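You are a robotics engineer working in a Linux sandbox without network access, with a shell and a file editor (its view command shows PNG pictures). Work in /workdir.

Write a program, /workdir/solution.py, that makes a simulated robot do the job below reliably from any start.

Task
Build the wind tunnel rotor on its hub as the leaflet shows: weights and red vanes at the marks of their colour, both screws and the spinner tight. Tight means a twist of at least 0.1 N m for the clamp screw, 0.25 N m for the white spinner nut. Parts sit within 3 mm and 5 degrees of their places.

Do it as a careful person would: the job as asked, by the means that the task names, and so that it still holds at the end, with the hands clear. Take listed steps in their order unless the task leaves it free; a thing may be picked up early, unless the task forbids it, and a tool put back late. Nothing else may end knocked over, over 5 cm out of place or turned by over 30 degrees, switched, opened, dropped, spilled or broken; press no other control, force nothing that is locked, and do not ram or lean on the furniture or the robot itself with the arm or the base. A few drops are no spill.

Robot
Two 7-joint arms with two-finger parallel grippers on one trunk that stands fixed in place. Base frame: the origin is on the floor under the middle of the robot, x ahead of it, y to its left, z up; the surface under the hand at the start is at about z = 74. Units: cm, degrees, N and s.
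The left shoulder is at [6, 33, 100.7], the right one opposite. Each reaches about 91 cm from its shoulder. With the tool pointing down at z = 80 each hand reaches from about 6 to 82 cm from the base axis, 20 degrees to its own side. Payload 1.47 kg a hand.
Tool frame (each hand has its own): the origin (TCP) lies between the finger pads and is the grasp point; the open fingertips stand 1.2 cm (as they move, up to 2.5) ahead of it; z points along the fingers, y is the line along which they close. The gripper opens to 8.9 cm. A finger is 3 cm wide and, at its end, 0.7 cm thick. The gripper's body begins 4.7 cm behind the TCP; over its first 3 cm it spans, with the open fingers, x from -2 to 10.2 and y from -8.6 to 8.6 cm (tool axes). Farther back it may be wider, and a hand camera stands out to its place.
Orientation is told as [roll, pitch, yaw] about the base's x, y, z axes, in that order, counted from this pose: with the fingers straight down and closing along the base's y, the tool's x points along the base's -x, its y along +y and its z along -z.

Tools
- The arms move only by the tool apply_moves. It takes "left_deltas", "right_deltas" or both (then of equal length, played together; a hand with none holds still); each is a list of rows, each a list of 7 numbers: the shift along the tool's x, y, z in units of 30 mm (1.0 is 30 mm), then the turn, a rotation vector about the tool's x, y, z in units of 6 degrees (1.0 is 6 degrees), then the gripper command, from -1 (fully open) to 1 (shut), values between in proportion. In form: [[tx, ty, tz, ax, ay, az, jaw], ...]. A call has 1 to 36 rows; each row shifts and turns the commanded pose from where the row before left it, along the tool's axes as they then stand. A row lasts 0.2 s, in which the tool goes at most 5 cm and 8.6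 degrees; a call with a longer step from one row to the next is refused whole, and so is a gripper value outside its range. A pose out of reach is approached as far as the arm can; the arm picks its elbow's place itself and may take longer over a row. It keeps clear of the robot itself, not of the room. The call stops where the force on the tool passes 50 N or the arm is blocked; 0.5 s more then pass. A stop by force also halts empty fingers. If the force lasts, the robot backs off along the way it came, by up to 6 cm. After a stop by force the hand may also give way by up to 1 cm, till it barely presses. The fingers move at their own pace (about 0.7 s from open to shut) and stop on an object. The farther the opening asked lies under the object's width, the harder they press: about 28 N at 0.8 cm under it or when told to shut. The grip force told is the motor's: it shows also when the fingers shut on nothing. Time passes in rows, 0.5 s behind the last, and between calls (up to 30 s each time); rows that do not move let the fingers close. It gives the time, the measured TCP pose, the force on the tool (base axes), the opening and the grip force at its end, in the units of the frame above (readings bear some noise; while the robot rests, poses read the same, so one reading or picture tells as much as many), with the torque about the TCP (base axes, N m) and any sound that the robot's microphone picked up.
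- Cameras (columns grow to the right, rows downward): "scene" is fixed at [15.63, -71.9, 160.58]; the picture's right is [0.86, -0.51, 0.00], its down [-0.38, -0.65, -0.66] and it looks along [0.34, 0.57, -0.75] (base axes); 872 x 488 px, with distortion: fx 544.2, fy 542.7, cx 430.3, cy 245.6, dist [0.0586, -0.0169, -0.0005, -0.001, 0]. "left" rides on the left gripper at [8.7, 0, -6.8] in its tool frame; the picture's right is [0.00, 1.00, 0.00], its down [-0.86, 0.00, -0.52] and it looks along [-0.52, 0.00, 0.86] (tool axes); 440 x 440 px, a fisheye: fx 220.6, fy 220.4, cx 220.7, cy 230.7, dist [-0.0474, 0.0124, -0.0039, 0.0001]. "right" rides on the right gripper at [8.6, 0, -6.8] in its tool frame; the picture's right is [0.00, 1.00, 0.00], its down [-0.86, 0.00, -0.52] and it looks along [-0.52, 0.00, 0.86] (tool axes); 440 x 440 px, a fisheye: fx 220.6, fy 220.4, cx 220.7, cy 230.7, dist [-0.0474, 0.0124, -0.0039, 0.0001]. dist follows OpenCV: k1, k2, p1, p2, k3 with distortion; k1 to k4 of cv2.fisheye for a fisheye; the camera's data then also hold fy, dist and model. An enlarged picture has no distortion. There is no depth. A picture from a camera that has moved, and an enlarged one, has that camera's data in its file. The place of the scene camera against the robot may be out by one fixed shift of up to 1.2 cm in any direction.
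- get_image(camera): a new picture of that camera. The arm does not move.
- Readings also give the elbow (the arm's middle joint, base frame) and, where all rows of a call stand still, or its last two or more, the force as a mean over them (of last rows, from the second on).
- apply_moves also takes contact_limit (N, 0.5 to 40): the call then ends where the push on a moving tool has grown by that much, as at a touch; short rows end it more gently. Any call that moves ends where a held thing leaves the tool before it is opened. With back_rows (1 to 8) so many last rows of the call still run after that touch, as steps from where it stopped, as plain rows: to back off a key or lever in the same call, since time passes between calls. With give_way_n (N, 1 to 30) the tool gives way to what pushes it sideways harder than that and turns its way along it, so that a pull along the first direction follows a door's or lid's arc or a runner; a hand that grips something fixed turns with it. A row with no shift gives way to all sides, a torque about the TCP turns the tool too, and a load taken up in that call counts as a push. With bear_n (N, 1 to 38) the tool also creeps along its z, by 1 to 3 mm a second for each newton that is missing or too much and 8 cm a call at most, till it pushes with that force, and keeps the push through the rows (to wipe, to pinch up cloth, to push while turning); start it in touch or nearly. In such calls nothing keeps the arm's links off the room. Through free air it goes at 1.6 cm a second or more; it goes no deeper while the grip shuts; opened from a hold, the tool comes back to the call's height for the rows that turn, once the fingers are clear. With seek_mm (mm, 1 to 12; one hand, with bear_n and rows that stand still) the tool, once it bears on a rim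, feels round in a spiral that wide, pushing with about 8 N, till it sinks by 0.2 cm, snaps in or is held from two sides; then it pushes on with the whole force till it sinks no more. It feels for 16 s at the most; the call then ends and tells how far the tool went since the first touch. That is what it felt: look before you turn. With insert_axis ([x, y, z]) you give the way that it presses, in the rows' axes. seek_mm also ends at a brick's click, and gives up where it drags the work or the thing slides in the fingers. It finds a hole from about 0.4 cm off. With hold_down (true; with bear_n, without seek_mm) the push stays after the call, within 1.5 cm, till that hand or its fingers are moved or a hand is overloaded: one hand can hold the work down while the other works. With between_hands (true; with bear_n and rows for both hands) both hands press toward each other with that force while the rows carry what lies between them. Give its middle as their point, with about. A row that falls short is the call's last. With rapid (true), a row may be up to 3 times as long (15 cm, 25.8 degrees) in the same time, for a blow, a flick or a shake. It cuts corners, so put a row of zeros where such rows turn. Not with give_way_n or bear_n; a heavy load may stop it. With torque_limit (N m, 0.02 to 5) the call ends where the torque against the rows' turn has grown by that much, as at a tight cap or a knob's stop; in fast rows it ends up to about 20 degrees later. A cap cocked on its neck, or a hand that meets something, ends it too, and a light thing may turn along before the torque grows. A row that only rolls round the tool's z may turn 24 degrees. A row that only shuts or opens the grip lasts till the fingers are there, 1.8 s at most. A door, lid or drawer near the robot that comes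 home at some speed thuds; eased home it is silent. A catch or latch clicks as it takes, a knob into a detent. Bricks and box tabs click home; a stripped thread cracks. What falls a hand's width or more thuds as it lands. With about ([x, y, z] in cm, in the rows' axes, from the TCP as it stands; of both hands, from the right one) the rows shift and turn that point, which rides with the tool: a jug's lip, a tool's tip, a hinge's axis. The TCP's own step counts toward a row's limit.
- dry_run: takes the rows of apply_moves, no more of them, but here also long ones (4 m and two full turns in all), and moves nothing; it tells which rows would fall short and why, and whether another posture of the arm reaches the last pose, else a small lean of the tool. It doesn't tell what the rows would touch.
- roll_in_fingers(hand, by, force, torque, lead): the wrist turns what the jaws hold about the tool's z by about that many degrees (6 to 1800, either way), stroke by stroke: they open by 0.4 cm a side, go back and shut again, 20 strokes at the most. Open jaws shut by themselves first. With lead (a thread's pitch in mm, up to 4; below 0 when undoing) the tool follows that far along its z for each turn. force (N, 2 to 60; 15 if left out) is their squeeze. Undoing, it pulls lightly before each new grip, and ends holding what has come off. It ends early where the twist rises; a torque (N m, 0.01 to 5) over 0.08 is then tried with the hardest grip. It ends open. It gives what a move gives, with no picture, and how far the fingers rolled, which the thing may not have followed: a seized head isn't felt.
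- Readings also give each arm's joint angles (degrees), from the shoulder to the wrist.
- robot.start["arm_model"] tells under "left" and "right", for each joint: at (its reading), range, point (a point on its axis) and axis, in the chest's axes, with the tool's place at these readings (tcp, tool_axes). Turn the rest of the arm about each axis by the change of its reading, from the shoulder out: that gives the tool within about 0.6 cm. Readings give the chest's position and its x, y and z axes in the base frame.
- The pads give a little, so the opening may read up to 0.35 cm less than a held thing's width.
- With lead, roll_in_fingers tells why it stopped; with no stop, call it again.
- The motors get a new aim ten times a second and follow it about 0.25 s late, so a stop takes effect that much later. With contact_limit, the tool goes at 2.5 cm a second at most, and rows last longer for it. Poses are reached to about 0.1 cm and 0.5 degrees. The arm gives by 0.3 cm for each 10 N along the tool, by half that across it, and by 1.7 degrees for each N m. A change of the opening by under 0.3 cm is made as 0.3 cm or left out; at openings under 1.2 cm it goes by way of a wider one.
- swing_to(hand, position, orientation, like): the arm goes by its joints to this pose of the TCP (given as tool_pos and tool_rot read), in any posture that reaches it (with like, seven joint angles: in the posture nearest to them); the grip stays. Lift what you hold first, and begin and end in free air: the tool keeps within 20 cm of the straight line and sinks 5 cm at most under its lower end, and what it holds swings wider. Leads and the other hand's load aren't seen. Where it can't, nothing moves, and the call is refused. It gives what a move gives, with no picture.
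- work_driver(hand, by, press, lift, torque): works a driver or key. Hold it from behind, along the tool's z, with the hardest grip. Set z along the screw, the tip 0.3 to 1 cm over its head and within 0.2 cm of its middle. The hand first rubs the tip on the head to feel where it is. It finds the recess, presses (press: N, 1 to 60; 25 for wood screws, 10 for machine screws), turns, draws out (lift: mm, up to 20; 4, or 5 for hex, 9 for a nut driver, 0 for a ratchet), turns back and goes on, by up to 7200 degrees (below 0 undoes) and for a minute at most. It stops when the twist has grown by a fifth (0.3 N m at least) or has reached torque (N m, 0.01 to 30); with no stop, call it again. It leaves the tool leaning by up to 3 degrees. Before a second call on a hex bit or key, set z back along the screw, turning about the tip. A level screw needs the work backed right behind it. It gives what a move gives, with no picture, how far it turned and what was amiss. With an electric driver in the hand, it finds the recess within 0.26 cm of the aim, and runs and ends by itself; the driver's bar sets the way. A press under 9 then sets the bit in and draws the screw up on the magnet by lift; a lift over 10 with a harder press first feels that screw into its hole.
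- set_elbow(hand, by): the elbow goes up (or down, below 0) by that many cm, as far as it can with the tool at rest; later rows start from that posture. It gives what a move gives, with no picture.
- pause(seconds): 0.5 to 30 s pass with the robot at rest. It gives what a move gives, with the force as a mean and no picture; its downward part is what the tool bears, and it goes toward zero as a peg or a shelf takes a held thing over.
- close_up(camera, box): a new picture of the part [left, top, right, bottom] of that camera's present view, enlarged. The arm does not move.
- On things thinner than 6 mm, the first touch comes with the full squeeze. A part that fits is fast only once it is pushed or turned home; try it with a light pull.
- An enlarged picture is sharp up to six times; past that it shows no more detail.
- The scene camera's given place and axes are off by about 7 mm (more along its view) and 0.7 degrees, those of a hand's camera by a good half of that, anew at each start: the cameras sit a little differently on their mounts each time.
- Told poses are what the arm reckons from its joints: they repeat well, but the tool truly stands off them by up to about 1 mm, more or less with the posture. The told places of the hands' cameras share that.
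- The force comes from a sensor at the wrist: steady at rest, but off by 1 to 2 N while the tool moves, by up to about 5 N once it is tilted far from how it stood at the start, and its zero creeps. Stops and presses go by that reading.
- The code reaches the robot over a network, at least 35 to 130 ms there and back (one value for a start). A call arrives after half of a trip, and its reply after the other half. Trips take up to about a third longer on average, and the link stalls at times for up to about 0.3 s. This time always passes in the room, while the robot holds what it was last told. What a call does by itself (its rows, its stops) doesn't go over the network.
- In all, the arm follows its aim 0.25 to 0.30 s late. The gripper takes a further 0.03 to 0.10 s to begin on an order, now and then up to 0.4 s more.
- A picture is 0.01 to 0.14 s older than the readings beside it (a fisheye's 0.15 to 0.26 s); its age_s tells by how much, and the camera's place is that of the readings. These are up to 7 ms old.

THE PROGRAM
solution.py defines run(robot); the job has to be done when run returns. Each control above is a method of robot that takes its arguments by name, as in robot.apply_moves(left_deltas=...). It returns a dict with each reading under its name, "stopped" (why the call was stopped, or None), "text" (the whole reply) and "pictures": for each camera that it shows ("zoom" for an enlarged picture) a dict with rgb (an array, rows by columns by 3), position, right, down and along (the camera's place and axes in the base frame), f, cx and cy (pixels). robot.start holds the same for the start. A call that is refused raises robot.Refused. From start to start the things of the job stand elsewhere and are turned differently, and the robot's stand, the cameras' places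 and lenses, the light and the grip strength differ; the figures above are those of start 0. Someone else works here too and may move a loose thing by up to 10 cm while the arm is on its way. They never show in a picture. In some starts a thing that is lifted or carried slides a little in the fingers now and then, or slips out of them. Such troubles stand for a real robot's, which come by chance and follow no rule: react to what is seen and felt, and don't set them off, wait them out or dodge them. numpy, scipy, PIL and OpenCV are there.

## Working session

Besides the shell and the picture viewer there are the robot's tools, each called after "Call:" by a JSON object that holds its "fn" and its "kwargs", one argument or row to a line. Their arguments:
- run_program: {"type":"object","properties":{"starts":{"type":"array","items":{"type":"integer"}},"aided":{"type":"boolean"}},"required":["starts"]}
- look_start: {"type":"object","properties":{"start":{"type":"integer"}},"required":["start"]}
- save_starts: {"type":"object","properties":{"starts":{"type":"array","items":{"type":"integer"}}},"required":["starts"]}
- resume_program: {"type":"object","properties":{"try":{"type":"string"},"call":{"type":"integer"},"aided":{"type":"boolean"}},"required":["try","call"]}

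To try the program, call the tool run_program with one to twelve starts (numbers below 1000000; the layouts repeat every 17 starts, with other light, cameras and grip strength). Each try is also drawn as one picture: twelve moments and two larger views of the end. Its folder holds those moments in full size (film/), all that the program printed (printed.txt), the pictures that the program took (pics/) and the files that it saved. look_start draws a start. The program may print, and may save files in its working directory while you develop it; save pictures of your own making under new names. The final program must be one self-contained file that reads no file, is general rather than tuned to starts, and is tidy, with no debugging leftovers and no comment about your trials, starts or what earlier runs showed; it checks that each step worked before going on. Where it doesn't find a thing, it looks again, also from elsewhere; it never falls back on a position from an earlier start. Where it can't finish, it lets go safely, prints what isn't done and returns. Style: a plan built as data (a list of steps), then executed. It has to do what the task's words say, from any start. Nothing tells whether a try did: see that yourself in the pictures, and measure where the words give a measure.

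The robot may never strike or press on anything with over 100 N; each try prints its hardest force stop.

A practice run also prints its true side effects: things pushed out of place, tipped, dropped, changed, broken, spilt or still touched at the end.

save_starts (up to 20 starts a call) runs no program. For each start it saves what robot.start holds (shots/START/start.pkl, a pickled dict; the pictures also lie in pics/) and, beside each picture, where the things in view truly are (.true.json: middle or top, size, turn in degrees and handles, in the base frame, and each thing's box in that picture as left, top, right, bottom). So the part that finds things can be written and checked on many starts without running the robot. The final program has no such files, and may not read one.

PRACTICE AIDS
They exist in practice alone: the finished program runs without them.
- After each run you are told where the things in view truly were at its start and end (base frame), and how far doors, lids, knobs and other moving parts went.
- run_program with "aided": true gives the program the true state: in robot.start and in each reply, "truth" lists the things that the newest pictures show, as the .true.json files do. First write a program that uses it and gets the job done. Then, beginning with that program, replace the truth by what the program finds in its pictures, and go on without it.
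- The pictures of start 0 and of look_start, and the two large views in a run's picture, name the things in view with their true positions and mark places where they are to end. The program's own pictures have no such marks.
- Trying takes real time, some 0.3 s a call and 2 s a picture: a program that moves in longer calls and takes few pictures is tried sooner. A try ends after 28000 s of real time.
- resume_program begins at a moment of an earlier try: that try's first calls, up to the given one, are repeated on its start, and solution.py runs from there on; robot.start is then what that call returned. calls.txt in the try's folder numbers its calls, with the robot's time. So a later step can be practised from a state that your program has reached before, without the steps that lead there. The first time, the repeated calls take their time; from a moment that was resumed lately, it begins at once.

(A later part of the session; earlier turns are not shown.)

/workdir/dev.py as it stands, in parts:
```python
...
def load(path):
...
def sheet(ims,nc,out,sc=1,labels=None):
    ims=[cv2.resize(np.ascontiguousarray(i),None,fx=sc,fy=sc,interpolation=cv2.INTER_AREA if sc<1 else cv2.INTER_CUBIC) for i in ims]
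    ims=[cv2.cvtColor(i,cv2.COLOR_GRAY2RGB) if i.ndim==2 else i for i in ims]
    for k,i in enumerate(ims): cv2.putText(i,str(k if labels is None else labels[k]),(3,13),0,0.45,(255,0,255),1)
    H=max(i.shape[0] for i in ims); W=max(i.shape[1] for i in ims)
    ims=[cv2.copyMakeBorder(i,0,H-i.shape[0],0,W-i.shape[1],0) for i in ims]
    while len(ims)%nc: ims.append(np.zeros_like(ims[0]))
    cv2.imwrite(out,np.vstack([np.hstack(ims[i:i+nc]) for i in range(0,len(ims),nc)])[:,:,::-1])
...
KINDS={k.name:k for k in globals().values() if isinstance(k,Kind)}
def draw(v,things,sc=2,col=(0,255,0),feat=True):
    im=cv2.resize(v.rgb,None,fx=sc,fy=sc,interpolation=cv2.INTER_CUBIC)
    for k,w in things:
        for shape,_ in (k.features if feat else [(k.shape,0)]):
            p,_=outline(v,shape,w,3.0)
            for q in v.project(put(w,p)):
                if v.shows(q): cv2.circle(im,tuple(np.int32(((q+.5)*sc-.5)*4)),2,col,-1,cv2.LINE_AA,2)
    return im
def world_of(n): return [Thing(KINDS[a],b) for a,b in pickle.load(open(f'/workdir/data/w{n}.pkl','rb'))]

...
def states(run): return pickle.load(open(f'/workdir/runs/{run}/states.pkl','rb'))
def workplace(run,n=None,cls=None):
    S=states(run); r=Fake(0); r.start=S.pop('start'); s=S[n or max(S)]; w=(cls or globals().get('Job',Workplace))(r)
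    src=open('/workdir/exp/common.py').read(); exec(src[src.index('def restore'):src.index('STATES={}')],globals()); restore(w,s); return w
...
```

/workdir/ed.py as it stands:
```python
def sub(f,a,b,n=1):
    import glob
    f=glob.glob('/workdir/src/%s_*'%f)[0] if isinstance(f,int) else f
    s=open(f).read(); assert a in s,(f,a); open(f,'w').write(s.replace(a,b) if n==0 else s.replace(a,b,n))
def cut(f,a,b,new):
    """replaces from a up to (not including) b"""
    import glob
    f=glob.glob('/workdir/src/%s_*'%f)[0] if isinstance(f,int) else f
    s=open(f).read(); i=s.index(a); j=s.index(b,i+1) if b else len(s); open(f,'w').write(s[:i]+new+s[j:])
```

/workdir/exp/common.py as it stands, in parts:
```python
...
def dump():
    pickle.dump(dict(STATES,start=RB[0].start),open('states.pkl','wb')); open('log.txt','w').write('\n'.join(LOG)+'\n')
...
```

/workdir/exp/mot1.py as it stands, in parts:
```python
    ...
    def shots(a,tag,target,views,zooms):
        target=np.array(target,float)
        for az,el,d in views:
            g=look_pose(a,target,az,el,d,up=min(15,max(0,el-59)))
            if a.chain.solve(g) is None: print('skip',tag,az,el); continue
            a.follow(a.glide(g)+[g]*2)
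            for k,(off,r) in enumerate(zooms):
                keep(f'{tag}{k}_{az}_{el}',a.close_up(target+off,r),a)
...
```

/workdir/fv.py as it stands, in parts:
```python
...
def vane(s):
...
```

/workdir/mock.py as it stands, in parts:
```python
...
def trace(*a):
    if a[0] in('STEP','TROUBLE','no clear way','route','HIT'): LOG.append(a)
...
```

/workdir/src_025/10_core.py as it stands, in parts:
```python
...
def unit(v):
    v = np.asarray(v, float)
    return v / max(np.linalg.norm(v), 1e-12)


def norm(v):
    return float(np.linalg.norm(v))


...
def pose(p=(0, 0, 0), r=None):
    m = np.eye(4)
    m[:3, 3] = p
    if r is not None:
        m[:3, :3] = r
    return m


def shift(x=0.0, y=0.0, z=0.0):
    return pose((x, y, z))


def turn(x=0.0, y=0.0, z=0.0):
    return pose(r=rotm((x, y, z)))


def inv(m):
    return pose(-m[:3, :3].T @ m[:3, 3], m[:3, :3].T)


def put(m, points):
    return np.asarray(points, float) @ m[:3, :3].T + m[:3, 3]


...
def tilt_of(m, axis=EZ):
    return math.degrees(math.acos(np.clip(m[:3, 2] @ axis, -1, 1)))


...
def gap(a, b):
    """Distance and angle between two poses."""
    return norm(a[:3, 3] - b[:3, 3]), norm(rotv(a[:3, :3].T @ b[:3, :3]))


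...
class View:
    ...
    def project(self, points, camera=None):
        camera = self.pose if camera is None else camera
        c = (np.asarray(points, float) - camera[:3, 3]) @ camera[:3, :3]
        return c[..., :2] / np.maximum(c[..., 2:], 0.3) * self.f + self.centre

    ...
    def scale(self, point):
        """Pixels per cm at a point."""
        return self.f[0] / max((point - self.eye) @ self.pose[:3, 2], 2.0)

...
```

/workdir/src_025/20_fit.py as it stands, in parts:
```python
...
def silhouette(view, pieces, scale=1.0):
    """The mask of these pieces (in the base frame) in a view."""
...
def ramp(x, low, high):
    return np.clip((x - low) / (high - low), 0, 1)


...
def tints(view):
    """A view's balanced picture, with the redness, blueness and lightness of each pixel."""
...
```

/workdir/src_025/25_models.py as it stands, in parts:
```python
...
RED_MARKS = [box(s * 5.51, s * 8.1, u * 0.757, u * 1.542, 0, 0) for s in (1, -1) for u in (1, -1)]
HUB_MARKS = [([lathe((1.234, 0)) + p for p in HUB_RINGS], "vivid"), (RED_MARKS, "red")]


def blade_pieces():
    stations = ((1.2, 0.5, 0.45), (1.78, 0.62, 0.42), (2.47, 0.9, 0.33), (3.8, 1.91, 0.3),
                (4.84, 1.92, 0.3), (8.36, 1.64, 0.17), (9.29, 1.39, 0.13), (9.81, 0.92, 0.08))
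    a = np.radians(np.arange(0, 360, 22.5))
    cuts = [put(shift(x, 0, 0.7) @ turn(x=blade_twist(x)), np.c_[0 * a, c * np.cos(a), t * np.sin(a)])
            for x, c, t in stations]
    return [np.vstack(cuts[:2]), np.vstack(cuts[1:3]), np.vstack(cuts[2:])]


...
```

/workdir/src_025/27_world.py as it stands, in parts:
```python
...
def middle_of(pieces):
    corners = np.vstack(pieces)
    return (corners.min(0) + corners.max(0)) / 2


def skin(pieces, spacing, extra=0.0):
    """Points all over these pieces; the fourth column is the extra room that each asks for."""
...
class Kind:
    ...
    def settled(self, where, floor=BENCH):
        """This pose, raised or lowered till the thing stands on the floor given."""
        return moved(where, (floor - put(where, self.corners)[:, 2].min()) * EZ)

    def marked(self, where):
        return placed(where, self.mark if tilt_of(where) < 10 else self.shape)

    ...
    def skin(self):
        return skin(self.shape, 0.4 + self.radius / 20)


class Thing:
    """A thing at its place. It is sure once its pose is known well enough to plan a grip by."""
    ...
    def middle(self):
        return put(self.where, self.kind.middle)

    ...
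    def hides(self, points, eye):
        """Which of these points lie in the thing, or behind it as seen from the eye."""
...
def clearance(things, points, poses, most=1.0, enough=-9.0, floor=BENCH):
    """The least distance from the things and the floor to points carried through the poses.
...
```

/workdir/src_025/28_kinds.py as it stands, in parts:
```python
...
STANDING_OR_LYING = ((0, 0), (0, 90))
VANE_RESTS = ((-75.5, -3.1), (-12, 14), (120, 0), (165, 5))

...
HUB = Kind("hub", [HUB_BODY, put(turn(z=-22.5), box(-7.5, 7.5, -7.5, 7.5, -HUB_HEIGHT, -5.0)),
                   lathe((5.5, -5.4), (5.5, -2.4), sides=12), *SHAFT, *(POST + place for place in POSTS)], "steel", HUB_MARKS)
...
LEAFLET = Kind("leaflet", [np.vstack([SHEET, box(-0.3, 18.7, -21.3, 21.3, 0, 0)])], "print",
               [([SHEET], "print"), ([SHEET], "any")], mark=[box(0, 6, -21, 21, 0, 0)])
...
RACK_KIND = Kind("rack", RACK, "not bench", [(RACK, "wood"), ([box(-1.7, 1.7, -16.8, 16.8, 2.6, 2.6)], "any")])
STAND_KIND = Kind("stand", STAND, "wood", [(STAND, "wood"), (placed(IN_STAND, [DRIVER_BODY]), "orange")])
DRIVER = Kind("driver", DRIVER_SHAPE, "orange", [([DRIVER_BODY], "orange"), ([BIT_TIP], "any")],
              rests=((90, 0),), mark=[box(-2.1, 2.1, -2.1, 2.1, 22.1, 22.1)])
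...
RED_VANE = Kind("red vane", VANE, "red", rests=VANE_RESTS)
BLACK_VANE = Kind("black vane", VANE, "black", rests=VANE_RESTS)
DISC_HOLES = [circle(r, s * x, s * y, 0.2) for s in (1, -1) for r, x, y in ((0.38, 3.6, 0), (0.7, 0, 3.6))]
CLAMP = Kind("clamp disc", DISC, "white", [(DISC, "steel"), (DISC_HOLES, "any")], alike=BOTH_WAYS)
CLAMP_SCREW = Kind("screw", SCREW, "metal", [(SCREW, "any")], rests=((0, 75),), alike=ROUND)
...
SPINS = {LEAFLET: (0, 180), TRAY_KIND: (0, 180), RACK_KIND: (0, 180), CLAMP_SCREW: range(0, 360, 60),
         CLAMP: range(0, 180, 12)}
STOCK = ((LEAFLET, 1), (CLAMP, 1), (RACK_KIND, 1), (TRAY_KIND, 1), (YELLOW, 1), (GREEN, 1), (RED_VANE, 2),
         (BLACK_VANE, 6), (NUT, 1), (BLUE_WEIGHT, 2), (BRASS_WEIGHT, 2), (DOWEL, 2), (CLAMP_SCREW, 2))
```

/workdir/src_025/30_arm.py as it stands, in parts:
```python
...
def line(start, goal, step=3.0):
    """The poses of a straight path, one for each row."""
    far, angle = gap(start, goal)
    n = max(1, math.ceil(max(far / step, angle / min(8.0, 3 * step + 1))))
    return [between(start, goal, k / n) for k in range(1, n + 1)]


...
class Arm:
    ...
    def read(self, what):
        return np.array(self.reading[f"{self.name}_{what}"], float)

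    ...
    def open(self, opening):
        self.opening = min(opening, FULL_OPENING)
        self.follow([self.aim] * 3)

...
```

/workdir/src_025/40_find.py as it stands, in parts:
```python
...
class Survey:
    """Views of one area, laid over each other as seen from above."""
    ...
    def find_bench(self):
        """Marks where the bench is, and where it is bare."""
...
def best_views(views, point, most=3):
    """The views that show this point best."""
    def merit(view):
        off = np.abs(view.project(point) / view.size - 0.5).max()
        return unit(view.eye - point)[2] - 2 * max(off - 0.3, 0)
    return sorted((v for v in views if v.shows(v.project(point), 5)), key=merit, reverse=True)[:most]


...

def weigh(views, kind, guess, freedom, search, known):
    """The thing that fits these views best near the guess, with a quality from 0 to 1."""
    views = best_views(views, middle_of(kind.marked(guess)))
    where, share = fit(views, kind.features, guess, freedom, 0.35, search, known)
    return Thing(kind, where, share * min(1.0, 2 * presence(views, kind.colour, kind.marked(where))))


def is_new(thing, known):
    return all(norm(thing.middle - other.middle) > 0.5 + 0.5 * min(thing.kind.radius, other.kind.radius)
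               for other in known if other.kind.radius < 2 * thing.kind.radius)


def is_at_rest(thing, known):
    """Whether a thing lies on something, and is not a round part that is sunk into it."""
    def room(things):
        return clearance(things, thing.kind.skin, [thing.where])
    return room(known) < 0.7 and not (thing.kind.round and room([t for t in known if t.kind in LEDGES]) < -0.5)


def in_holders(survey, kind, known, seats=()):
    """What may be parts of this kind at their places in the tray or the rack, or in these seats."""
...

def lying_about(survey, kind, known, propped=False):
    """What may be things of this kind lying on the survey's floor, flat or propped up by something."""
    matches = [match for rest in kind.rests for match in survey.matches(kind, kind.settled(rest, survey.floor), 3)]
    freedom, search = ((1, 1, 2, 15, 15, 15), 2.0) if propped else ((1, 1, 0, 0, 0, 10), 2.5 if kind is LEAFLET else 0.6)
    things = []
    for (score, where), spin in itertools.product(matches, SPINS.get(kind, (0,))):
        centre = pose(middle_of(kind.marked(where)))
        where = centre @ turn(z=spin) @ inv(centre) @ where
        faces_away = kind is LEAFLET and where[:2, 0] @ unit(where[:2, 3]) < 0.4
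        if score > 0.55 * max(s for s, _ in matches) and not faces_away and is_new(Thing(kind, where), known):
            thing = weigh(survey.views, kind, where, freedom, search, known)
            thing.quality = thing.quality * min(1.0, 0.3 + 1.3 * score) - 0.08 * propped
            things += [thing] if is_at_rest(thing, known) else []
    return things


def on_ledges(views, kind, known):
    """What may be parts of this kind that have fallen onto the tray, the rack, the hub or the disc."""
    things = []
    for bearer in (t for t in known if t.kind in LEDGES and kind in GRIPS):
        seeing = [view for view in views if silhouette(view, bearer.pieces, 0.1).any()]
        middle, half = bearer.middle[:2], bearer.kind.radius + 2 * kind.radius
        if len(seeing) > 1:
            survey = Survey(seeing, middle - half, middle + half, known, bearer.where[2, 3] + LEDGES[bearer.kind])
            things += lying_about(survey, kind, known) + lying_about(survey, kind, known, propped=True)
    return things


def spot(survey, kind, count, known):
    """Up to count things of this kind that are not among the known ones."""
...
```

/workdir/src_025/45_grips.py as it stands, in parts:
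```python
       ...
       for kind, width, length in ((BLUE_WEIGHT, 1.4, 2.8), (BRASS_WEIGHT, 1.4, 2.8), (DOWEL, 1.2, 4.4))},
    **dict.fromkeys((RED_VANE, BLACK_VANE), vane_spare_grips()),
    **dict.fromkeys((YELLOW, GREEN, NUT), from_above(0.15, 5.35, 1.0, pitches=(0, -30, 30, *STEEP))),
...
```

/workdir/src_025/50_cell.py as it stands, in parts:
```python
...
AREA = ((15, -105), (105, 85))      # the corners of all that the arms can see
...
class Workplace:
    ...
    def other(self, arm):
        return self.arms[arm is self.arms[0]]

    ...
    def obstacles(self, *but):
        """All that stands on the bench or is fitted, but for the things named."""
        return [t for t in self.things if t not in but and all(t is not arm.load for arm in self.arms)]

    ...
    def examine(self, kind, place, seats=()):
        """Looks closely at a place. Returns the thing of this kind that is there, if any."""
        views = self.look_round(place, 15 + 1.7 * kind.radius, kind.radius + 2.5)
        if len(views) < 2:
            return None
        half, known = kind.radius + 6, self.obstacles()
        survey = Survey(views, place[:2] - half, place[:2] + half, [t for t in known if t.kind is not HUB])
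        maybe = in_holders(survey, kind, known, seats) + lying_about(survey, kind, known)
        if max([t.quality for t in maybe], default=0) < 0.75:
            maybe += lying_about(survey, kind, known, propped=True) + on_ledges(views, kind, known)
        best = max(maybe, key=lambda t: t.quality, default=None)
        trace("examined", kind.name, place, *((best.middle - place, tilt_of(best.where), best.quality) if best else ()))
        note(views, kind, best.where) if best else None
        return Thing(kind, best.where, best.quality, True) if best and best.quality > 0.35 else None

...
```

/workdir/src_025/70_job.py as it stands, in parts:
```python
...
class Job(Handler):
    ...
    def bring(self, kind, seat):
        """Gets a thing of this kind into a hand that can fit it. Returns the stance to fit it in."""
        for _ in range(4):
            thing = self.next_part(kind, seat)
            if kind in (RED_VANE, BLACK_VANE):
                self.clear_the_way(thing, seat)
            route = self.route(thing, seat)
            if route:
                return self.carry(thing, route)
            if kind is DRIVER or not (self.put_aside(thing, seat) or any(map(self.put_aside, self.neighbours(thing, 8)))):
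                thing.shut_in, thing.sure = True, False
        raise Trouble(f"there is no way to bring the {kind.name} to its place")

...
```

```bash
cd /workdir; cat > t17.py <<'E'
# replay of the stock detection of runs
exec(open('dev.py').read())
import resource
def stock(run):
    S=states(run); w=workplace(run,min(k for k in S if k!='start'))
    raw=pickle.load(open(f'runs/{run}/shots.pkl','rb')); raw=[s for s in raw if s['call']<=min(k for k in S if k!='start')]; pickle.dump(raw,open(f'/tmp/_{run}.pkl','wb'))
    al=load(f'/tmp/_{run}.pkl'); nw=next(i for i,v in enumerate(al) if 'scan' not in v.tag); vs=[v for v in al if 'scan' in v.tag]
    known=[t for t in w.things if t.kind in (HUB,STAND_KIND,DRIVER)]
    known+=spot(Survey(vs[:nw],*AREA).find_bench(),LEAFLET,1,[])
    Sv=Survey(vs[nw:],*AREA,known).find_bench()
    for kind,count in STOCK:
        missing=count-sum(t.kind is kind for t in known); known+=spot(Sv,kind,missing,known) if missing else []
    return known,Sv
if __name__=='__main__':
  for run in sys.argv[1:]:
    t0=time.process_time(); known,Sv=stock(run); n=int(run.split('start')[1])
    ref=world_of(n%17)
    def s(t):
        e=min([norm((t.middle-r.middle)[:2]) for r in ref if r.kind is t.kind],default=99)
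        return t.kind.name[:3]+'%d'%(100*t.quality)+('!(%.0f,%.0f e%.1f)'%(*t.middle[:2],e) if e>.7 else '')
    print(run,len(known),' '.join(map(s,known[1:])),'cpu%d'%(time.process_time()-t0),'MB',resource.getrusage(0).ru_maxrss//1000)
E
python3 - <<'E'
__name__='x'
exec(open('/workdir/t17.py').read())
known,Sv=stock('025_start19')
rack=[t for t in known if t.kind is RACK_KIND][0]
print(rack.where)
for t in known:
    if t.kind is CLAMP_SCREW: print(t.middle,t.quality,put(inv(rack.where),t.middle),clearance([rack],t.kind.skin,[t.where]),tilt_of(t.where))
t=known[-1]
ims=[]
for v in best_views(Sv.views,t.middle):
    im=draw(v,[(t.kind,t.where),(rack.kind,rack.where)],3); c=(v.project(t.middle)*3).astype(int); ims.append(im[max(c[1]-150,0):c[1]+150,max(c[0]-150,0):c[0]+150])
for v in best_views(Sv.views,np.array([39.4,19.3,74.4])):
    im=draw(v,[],3); c=(v.project(np.array([39.4,19.3,74.4]))*3).astype(int); ims.append(im[max(c[1]-150,0):c[1]+150,max(c[0]-150,0):c[0]+150])
sheet(ims,6,'v/a.png',.8)
E
```

```text
[[  0.152   0.988   0.     63.484]
 [ -0.988   0.152   0.    -15.871]
 [  0.      0.      1.     74.   ]
 [  0.      0.      0.      1.   ]]
[42.88  32.154 75.895] 0.6666666666666666 [-50.604 -13.042   1.895] 1.0 0.0
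[39.516 19.155 74.46 ] 0.7719298245614035 [-38.27  -18.349   0.46 ] 0.035269097973611 75.0
```

View /workdir/v/a.png

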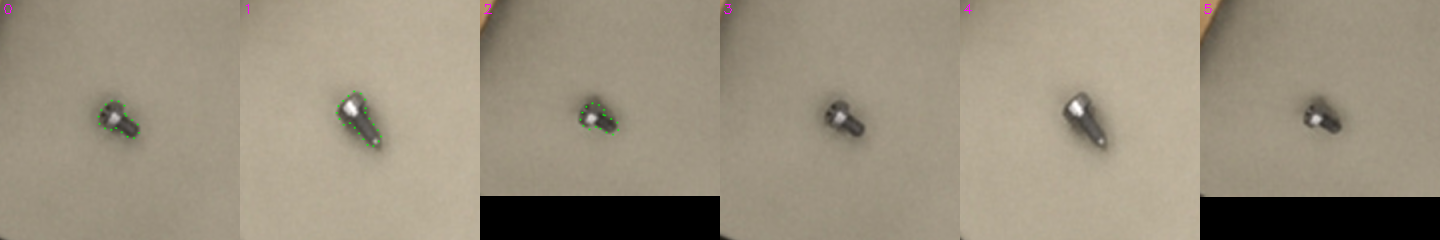

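```bash
cd /workdir; cat > t33.py <<'E'
# collect the examine calls of runs -> data/exam.pkl
import pickle,glob,re,sys,numpy as np
out=[]
for d in sorted(glob.glob('runs/02[1-9]_start*')+glob.glob('runs/0[3-9]?_start*')):
    if d.endswith('024_start13'): continue
    try: L=open(d+'/log.txt').read().split('\n'); raw=pickle.load(open(d+'/shots.pkl','rb'))
    except Exception as e: continue
    for l in L:
        m=re.match(r'\[(\d+) \d+s r\d+ p(\d+)\] examined ([a-z ]+) \[(.*?)\](.*)',l)
        if not m: continue
        p=int(m.group(2)); vs=[s for s in raw[max(p-3,0):p] if 'examine' in s['tag'] and (s['fits'] and np.allclose(s['fits'][0][1],raw[p-1]['fits'][0][1]) if raw[p-1]['fits'] else not s['fits'])]
        q=float(m.group(5).split()[-1]) if m.group(5).strip() else 0
        out.append(dict(run=d[5:],call=int(m.group(1)),p=p,kind=m.group(3),place=np.array(m.group(4).split(),float),q=q,shots=vs))
pickle.dump(out,open('data/exam.pkl','wb')); print(len(out))
from collections import Counter; print(Counter(o['kind'] for o in out))
E
python3 t33.py; cat > t34.py <<'E'
exec(open('dev.py').read())
E=pickle.load(open('data/exam.pkl','rb'))
def views_of(e): pickle.dump(e['shots'],open('/tmp/_e.pkl','wb')); return load('/tmp/_e.pkl')
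def grain(view,pieces):
    s=view.scale(middle_of(pieces)); light=np.log(tints(view)[3]+.1)
    inside=cv2.erode(silhouette(view,pieces),np.ones((int(.25*s),)*2))
    d=np.abs(cv2.GaussianBlur(light,(0,0),.012*s)-cv2.GaussianBlur(light,(0,0),.05*s))
    return np.percentile(d[inside>0],60) if inside.any() else 0
if __name__=='__main__':
  for e in E:
    if e['kind'] not in sys.argv[1:] or not e['shots'] or not e['shots'][0]['fits']: continue
    vs=views_of(e); k,w=vs[0].extra['fits'][0]; t=Thing(KINDS[k],w)
    print(e['run'],e['p'],np.round(t.middle,1),round(tilt_of(w)),e['q'],np.round([100*grain(v,t.pieces) for v in vs],1))
E
python3 t34.py screw
```

```text
258
Counter({'black vane': 78, 'screw': 55, 'clamp disc': 40, 'red vane': 25, 'driver': 22, 'brass weight': 13, 'dowel pin': 9, 'spinner': 5, 'yellow ring': 4, 'green ring': 4, 'blue weight': 3})
021_start8 113 [ 45.6 -10.1  74.5] 75 0.91 [5.7 5.9 6.2]
021_start8 118 [ 45.6 -10.4  74.5] 75 0.91 [5.5 5.9 5.1]
021_start8 123 [ 46.  -10.9  74.5] 75 0.94 [5.5 6.3 5.5]
021_start8 128 [ 45.9 -11.2  74.5] 75 0.93 [5.5 5.9 5.8]
021_start8 133 [ 46.  -11.6  74.5] 75 0.94 [5.9 5.7 6.4]
024_start14 109 [45.8 -1.7 74.5] 75 0.92 [7.1 5.4 5. ]
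024_start14 144 [45.  -0.  74.5] 75 0.77 [5.9 4.9 8.7]
024_start14 147 [45.  -0.  74.5] 75 0.9 [10.3  5.5  8.5]
024_start14 150 [45.   0.  74.5] 75 0.85 [10.   5.5  7.9]
024_start14 153 [45.  -0.  74.5] 75 0.88 [9.2 5.3 8.1]
024_start14 156 [45.  -0.  74.5] 75 0.85 [9.6 5.6 8.1]
024_start14 159 [45.  -0.  74.5] 75 0.84 [9.3 5.5 8.1]
024_start16 117 [30.9  8.1 74.5] 75 0.82 [5.  5.5 6.6]
024_start16 122 [ 34.1 -12.9  74.5] 75 0.9 [6.2 6.7 5. ]
024_start3 88 [37.6 -8.4 74.5] 75 0.89 [3.9 5.8 5.7]
024_start3 114 [41.   1.8 74.5] 75 0.94 [6.8 5.8 4.2]
024_start3 121 [44.   3.3 74.5] 75 0.86 [8.8 6.1 5.2]
024_start6 171 [45.4  3.1 74.5] 75 0.9 [5.3 6.3 8.3]
024_start7 103 [39.2  6.4 74.5] 75 0.9 [8.3 6.4 5.4]
024_start7 138 [40.  11.1 74.5] 75 0.83 [7.3 4.9 6.8]
024_start8 87 [ 45.5 -10.2  74.5] 75 0.86 [5.6 6.1 6.2]
024_start8 122 [43.  -6.2 74.5] 75 0.76 [5.4 5.7 6.3]
025_start19 115 [ 48.7 -17.8  77.1] 75 0.37 [0.  1.  0.9]
025_start19 120 [ 49.3 -18.7  76.5] 74 0.32 [1.3 1.5 1.5]
025_start19 126 [62.1  0.3 82.8] 75 0.68 [3.1 8.9 8.6]
025_start19 133 [64.   1.4 81.1] 75 0.33 [0.5 0.9 0.8]
025_start19 139 [ 48.9 -17.8  77.1] 75 0.31 [1.7 1.1 2.2]
025_start19 142 [61.2 -0.3 82.8] 75 0.63 [3.8 1.6 1.6]
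025_start19 147 [59.2 -0.7 81.1] 75 0.37 [2.2 1.3 0.3]
025_start19 150 [61.  -0.5 82.8] 75 0.75 [6.6 1.4 1.4]
025_start19 154 [61.1 -0.3 82.8] 75 0.34 [7.  1.1 1.4]
025_start19 160 [41.1 25.1 75.7] 75 0.15 [0.7 0.4 0.3]
025_start19 163 [39.4 19.3 74.5] 75 0.92 [5.7 5.8 8.5]
025_start22 160 [48.1  6.6 74.5] 75 0.78 [6.6 5.2 4.8]
025_start23 125 [45.4  3.1 74.5] 75 0.94 [4.7 5.5 7.9]
025_start23 134 [60.3 -7.  82.6] 0 0.93 [11.7 12.6  7.4]
025_start23 141 [ 60.1 -14.2  82.6] 0 0.91 [11.2 11.9  7.4]
025_start24 110 [39.3  6.4 74.5] 75 0.86 [9.8 6.2 4.2]
025_start24 149 [55.1 13.  74.5] 75 0.83 [6.8 4.7 5.5]
025_start25 89 [ 45.5 -10.1  74.5] 75 0.82 [5.6 6.  6.7]
025_start25 126 [44.   5.9 74.5] 75 0.85 [7.1 5.7 5.2]
025_start29 125 [ 51.3 -31.4  82.6] 0 0.22 [ 6.2 16.   3. ]
025_start29 162 [53.8  2.9 76. ] 75 0.19 [0.3 0.3 1. ]
025_start29 168 [52.   9.3 75.7] 50 0.46 [0.5 0.6 1.2]
025_start29 175 [53.4 11.3 74.4] 78 0.31 [0.2 0.7 1. ]
025_start29 181 [53.2 -1.  76. ] 75 0.19 [0.5 0.3 1.7]
025_start29 184 [51.7  9.1 75.5] 74 0.35 [0.9 0.8 1.1]
025_start29 249 [51.6  5.2 75.5] 67 0.52 [0.8 0.7 2.5]
025_start29 252 [51.6  5.1 75.6] 57 0.45 [1.  0.8 1.6]
025_start29 257 [51.1  1.1 75.9] 0 0.4 [0.4 0.  5.6]
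025_start29 261 [51.3  4.8 75.4] 76 0.33 [0.8 0.7 2.9]
025_start29 267 [53.3 -1.2 76. ] 75 0.26 [0.4 0.3 1.3]
025_start29 269 [ 47.5 -21.1  81.1] 75 0.81 [1.9 2. ]
025_start29 272 [ 44.6 -23.4  82.8] 75 0.57 [3.5 0.  5.3]
025_start31 122 [45.9 -1.7 74.5] 75 0.88 [6.3 5.4 5.3]
```

```bash
cd /workdir; python3 - <<'E'
__name__='x'
exec(open('/workdir/t34.py').read())
ims=[];L=[]
for e in E:
    if e['kind']!='screw' and e['q']<.62 and e['shots'] and e['run']>'024':
        vs=views_of(e); v=vs[min(1,len(vs)-1)]
        ims.append(cv2.resize(draw(v,[(KINDS[k],p) for k,p in v.extra['fits']],1),(440,440))); L.append(f"{e['run'][1:3]}_{e['run'][9:]} {e['p']} {e['kind'][:7]} {e['q']}")
print(len(ims)); sheet(ims,7,'v/a.png',.5,L)
E
```

```text
22
```

View /workdir/v/a.png

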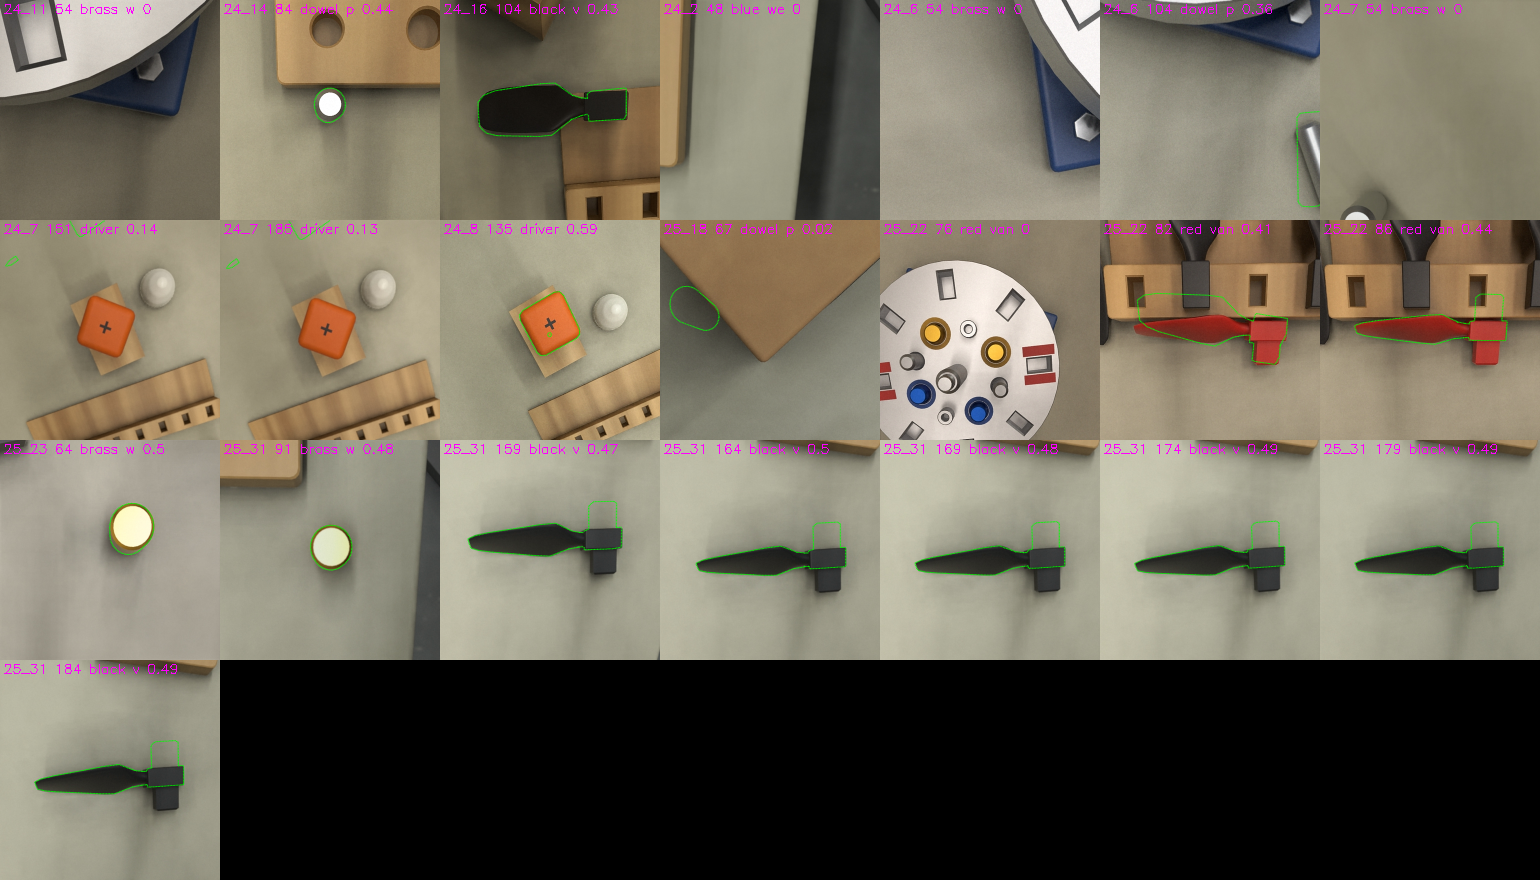

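```bash
cd /workdir; python3 - <<'E'
__name__='x'
exec(open('/workdir/t34.py').read())
F=shift(z=.7)@turn(x=180)@shift(z=-.7)
from collections import Counter
c=Counter()
for e in E:
    if 'vane' in e['kind'] and e['shots'] and e['shots'][0]['fits']:
        w=e['shots'][0]['fits'][0][1]
        if e['q']<.6 and abs(tilt_of(w)-90)<4: w=w@F
        a=Rotation.from_matrix(w[:3,:3]).as_euler('xyz',degrees=True)
        c[(round(a[0]/2)*2,round(a[1]),round(put(w,BLACK_VANE.corners)[:,2].min(),1))]+=1
print(sorted(c.items()))
E
cat > t35.py <<'E'
# collect in-hand view pairs -> data/inhand.pkl
import pickle,glob,re
out=[]
for d in sorted(glob.glob('runs/02[4-9]_start*')+glob.glob('runs/0[3-9]?_start*')):
    if d.endswith('024_start13'): continue
    L=open(d+'/log.txt').read().split('\n'); raw=pickle.load(open(d+'/shots.pkl','rb'))
    for l in L:
        m=re.match(r'\[(\d+) \d+s r\d+ p(\d+)\] (load2|handover) (.*)',l)
        if not m or m.group(3)=='load2' and l.endswith(' 0'): continue
        p=int(m.group(2)); a,b=raw[p-2:p]
        out.append(dict(run=d[5:],p=p,what=m.group(3),text=m.group(4),shots=[a,b] if m.group(3)=='load2' else [b,a]))  # own, other
pickle.dump(out,open('data/inhand.pkl','wb')); print(len(out))
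E
python3 t35.py
```

```text
[((-76, -16, np.float64(74.1)), 1), ((-76, -3, np.float64(73.9)), 1), ((-76, -3, np.float64(74.0)), 65), ((-76, -2, np.float64(74.1)), 1), ((-74, -16, np.float64(74.0)), 1), ((-74, -2, np.float64(73.9)), 3), ((-70, 1, np.float64(73.7)), 1), ((-12, 15, np.float64(74.0)), 1), ((-10, 18, np.float64(74.1)), 1), ((0, 9, np.float64(73.9)), 1), ((0, 9, np.float64(74.0)), 3), ((0, 14, np.float64(73.9)), 2), ((0, 14, np.float64(74.0)), 6), ((2, 18, np.float64(74.0)), 1), ((4, 17, np.float64(74.0)), 1), ((4, 18, np.float64(74.0)), 1), ((88, -8, np.float64(74.0)), 1), ((90, -8, np.float64(73.9)), 1), ((90, -8, np.float64(74.0)), 5), ((90, -7, np.float64(74.0)), 2), ((120, 0, np.float64(74.0)), 1), ((172, 0, np.float64(74.0)), 1)]
123
```

```bash
cd /workdir; python3 - <<'E'
from ed import *
sub(28,"VANE_RESTS = ((-75.5, -3.1), (-12, 14), (120, 0), (165, 5))","VANE_RESTS = ((-75.5, -3.1), (0, 14), (90, -8), (125, 0), (170, 2))")
sub(28,"DISC_HOLES = [","VANES = (RED_VANE, BLACK_VANE)\nDISC_HOLES = [")
sub(45,"dict.fromkeys((RED_VANE, BLACK_VANE), ","dict.fromkeys(VANES, ")
sub(70,"if kind in (RED_VANE, BLACK_VANE):","if kind in VANES:")
sub(40,'''def weigh(views''','''def grain(views, thing, known):
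    """How much fine pattern, such as a thread's, there is on a thing in the view that shows least of it."""
    grains = []
    for view in best_views(views, thing.middle):
        scale, light = view.scale(thing.middle), np.log(tints(view)[3] + 0.1)
        inside = cv2.erode(silhouette(view, thing.pieces), np.ones((int(0.25 * scale),) * 2)) > 0
        if inside.any() and exposure([view], thing, known) > 0.7:
            fine, coarse = (cv2.GaussianBlur(light, (0, 0), blur * scale) for blur in (0.012, 0.05))
            grains.append(np.median(np.abs(fine - coarse)[inside]))
    return min(grains, default=0.0)


def exposure(views, thing, known):
    """The share of a thing that the known ones do not hide in these views."""
    points = put(thing.where, thing.kind.skin[:, :3])
    return float(np.mean([~np.any([other.hides(points, view.eye) for other in known], 0) for view in views] or 0))


def weigh(views''')
cut(40,"def lying_about","def on_ledges",'''def lying_near(views, kind, guess, known, propped):
    """The thing that lies near the guess, flat or propped up by something."""
    freedom, search = ((1, 1, 2, 15, 15, 15), 2.0) if propped else ((1, 1, 0, 0, 0, 10), 2.5 if kind is LEAFLET else 0.6)
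    thing = weigh(views, kind, guess, freedom, search, known)
    in_sight = min(1.0, 0.3 + 1.4 * exposure(best_views(views, thing.middle), thing, known))
    thing.quality = (thing.quality * in_sight - 0.08 * propped) * is_at_rest(thing, known)
    return thing


def lying_about(survey, kind, known, propped=False):
    """What may be things of this kind lying on the survey's floor."""
    matches = [match for rest in kind.rests for match in survey.matches(kind, kind.settled(rest, survey.floor), 3)]
    things = []
    for (score, where), spin in itertools.product(matches, SPINS.get(kind, (0,))):
        centre = pose(middle_of(kind.marked(where)))
        where = centre @ turn(z=spin) @ inv(centre) @ where
        faces_away = kind is LEAFLET and where[:2, 0] @ unit(where[:2, 3]) < 0.4
        if score > 0.55 * max(s for s, _ in matches) and not faces_away and is_new(Thing(kind, where), known):
            things.append(lying_near(survey.views, kind, where, known, propped))
            things[-1].quality *= min(1.0, 0.3 + 1.3 * score)
    return things


def rolled_over(views, vane, known):
    """The other ways in which a vane may lie along the same line."""
    return [lying_near(views, vane.kind, vane.where @ BLADE_AXIS @ turn(x=roll) @ inv(BLADE_AXIS), known, True)
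            for roll in range(0, 360, 30)]


''')
sub(25,'''def blade_pieces():''','''BLADE_AXIS = shift(z=0.7)


def blade_pieces():''')
sub(25,'''(RED_MARKS, "red")]


BLADE_AXIS''','''(RED_MARKS, "red")]

BLADE_AXIS''')
cut(50,"        half, known = kind.radius + 6","        trace(\"examined\"",'''        best = identify(views, kind, place, self.obstacles(), seats)
''')
open('/workdir/src/40_find.py','a').write('''

def identify(views, kind, place, known, seats):
    """The likeliest thing of this kind in close views of a place, or None."""
    half = kind.radius + 6
    survey = Survey(views, place[:2] - half, place[:2] + half, [t for t in known if t.kind is not HUB])
    best = Thing(kind, None, 0.0)
    for search in (lambda: in_holders(survey, kind, known, seats) + lying_about(survey, kind, known),
                   lambda: lying_about(survey, kind, known, propped=True) + on_ledges(views, kind, known),
                   lambda: rolled_over(views, best, known) if kind in VANES and best.quality else []):
        for thing in search() if best.quality < 0.75 else ():
            if kind is CLAMP_SCREW and thing.quality > best.quality:
                thing.quality *= ramp(grain(views, thing, known), 0.012, 0.03)
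            best = max(best, thing, key=lambda t: t.quality)
    return best if best.quality else None
''')
E
cat > t36.py <<'E'
# replay of examine calls
__name__='x'
exec(open('/workdir/t34.py').read())
Wp={}
def known_of(e):
    S=states(e['run']); n=max(k for k in S if k!='start' and k<=e['call']); ts=[Thing(KINDS[k],p) for k,p,f,*_ in S[n]['things']]
    same=[t for t,s in zip(ts,S[n]['things']) if t.kind.name==e['kind'] and not s[2]]
    if same: ts.remove(min(same,key=lambda t:norm(t.middle-e['place'])))
    return ts
ims=[];L=[]
for e in E:
    if not eval(sys.argv[1]) or len(e['shots'])<2: continue
    vs=views_of(e); t0=time.process_time(); k=KINDS[e['kind']]; b=identify(vs,k,e['place'],known_of(e),[])
    old=vs[0].extra['fits']; d=gap(old[0][1],b.where) if old and b else (9,9); q=b.quality if b else 0
    if abs(q-e['q'])>.06 or (d[0]>.3 and q>.3) or len(sys.argv)>2:
        print(e['run'],e['p'],e['kind'],e['q'],'-> %.2f'%q,np.round(d,1),'%.1fs'%(time.process_time()-t0))
        if q>.25: ims.append(cv2.resize(draw(vs[1],[(k,b.where)],1),(440,440))); L.append(f"{e['run'][1:3]}_{e['run'][9:]} {e['p']} {q:.2f}")
if ims: sheet(ims,7,'v/a.png',.5,L)
E
python3 t36.py "e['run']>'024'"
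```

```text
024_start11 96 black vane 0.64 -> 0.76 [0.1 1. ] 9.8s
024_start11 134 driver 0.71 -> 0.92 [0.  0.4] 0.7s
024_start14 84 dowel pin 0.44 -> 0.75 [0.  1.9] 1.3sTraceback (most recent call last):
  File "/workdir/t36.py", line 13, in <module>
    vs=views_of(e); t0=time.process_time(); k=KINDS[e['kind']]; b=identify(vs,k,e['place'],known_of(e),[])
                                                                  ~~~~~~~~^^^^^^^^^^^^^^^^^^^^^^^^^^^^^^^^
  File "/workdir/src/40_find.py", line 257, in identify
    thing.quality *= ramp(grain(views, thing, known), 0.012, 0.03)
                          ~~~~~^^^^^^^^^^^^^^^^^^^^^
TypeError: grain() takes 2 positional arguments but 3 were given
```

```bash
cd /workdir; sed -i 's/def grain(view,pieces)/def grain0(view,pieces)/; s/100\*grain(/100*grain0(/' t34.py; python3 t36.py "e['run']>'024_start11'"
```

```text
Still running in the background as job /tmp/bash_jobs.1000/81b4d96a07d7 (pid 27646).
```

View /workdir/v/a.png

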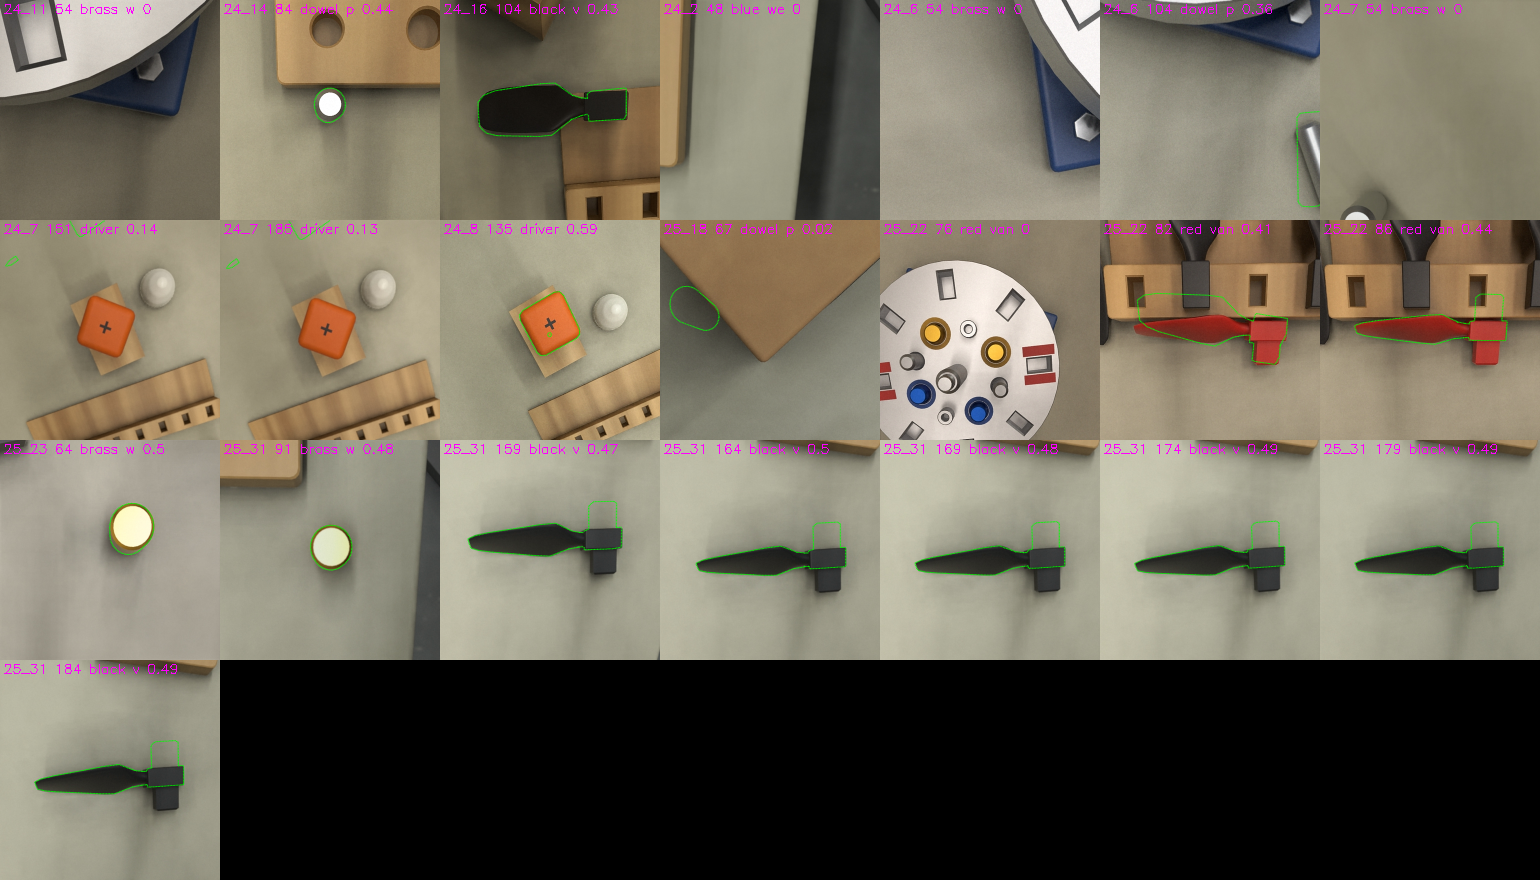

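```bash
cd /workdir; sleep 120; cat /tmp/bash_jobs.1000/81b4d96a07d7/stdout; ps aux | grep t36 | head -2; cat /tmp/bash_jobs.1000/81b4d96a07d7/rc
```

```text
024_start14 84 dowel pin 0.44 -> 0.75 [0.  1.9] 1.4s
024_start16 104 black vane 0.43 -> 0.61 [  1.5 169.4] 9.2s
024_start3 134 driver 0.75 -> 0.84 [0.  0.4] 0.6s
024_start5 90 black vane 0.8 -> 0.87 [0.1 0.4] 1.7s
024_start5 93 black vane 0.81 -> 0.89 [0.  0.2] 1.7s
024_start5 99 black vane 0.8 -> 0.88 [0.  0.2] 1.7s
024_start5 102 black vane 0.79 -> 0.87 [0.  0.4] 1.8s
024_start6 184 driver 0.7 -> 0.86 [0.  0.3] 0.6s
024_start7 151 driver 0.14 -> 0.30 [ 18.2 100.2] 2.7s
024_start7 185 driver 0.13 -> 0.30 [ 18.3 101. ] 2.6s
024_start7 219 driver 0.63 -> 0.40 [ 0.1 84.6] 2.7s
024_start8 135 driver 0.59 -> 0.76 [0.  0.8] 0.6s
025_start19 115 screw 0.37 -> 0.00 [9 9] 2.5s
025_start19 120 screw 0.32 -> 0.00 [9 9] 2.1s
025_start19 133 screw 0.33 -> 0.22 [  1.2 168.8] 5.0s
025_start19 139 screw 0.31 -> 0.04 [  1.8 131. ] 3.6s
025_start19 142 screw 0.63 -> 0.48 [  1.7 108.5] 5.9s
025_start19 147 screw 0.37 -> 0.10 [ 4.  64.5] 5.3s
025_start19 150 screw 0.75 -> 0.31 [ 2.1 27.9] 4.2s
025_start19 154 screw 0.34 -> 0.12 [ 3.4 27.2] 5.6s
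025_start19 160 screw 0.15 -> 0.00 [9 9] 2.7s
025_start22 82 red vane 0.41 -> 0.75 [ 0.4 35.4] 6.8s
025_start22 86 red vane 0.44 -> 0.70 [  1.4 178. ] 8.7s
025_start23 134 screw 0.93 -> 0.00 [9 9] 1.0s
025_start23 141 screw 0.91 -> 0.00 [9 9] 0.5s
025_start26 72 black vane 0.8 -> 0.88 [0.  0.2] 1.7s
025_start29 72 black vane 0.7 -> 0.77 [0.  1.5] 10.1s
025_start29 125 screw 0.22 -> 0.00 [9 9] 0.3s
025_start29 162 screw 0.19 -> 0.00 [9 9] 3.9s
025_start29 168 screw 0.46 -> 0.00 [9 9] 3.7s
025_start29 175 screw 0.31 -> 0.00 [9 9] 4.3s
025_start29 181 screw 0.19 -> 0.00 [9 9] 3.9s
025_start29 184 screw 0.35 -> 0.00 [9 9] 4.8s
025_start29 249 screw 0.52 -> 0.00 [9 9] 3.9s
025_start29 252 screw 0.45 -> 0.48 [ 4.5 79.5] 3.2s
025_start29 261 screw 0.33 -> 0.00 [9 9] 4.5s
025_start29 267 screw 0.26 -> 0.02 [ 3.8 75.7] 3.8s
025_start29 269 screw 0.81 -> 0.75 [  2.5 116.4] 5.0s
025_start29 272 screw 0.57 -> 0.52 [  4.6 136.7] 5.0s
025_start31 159 black vane 0.47 -> 0.74 [  1.4 179.8] 4.3s
025_start31 164 black vane 0.5 -> 0.80 [  1.4 179.7] 1.3s
025_start31 169 black vane 0.48 -> 0.81 [  1.4 179.7] 1.3s
025_start31 174 black vane 0.49 -> 0.79 [  1.4 179.7] 1.3s
025_start31 179 black vane 0.49 -> 0.80 [  1.4 179.7] 1.3s
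025_start31 184 black vane 0.49 -> 0.78 [  1.4 179.8] 1.3s
agent    27675  0.0  0.0   4320  2644 ?        S    06:19   0:00 grep t36
0
```

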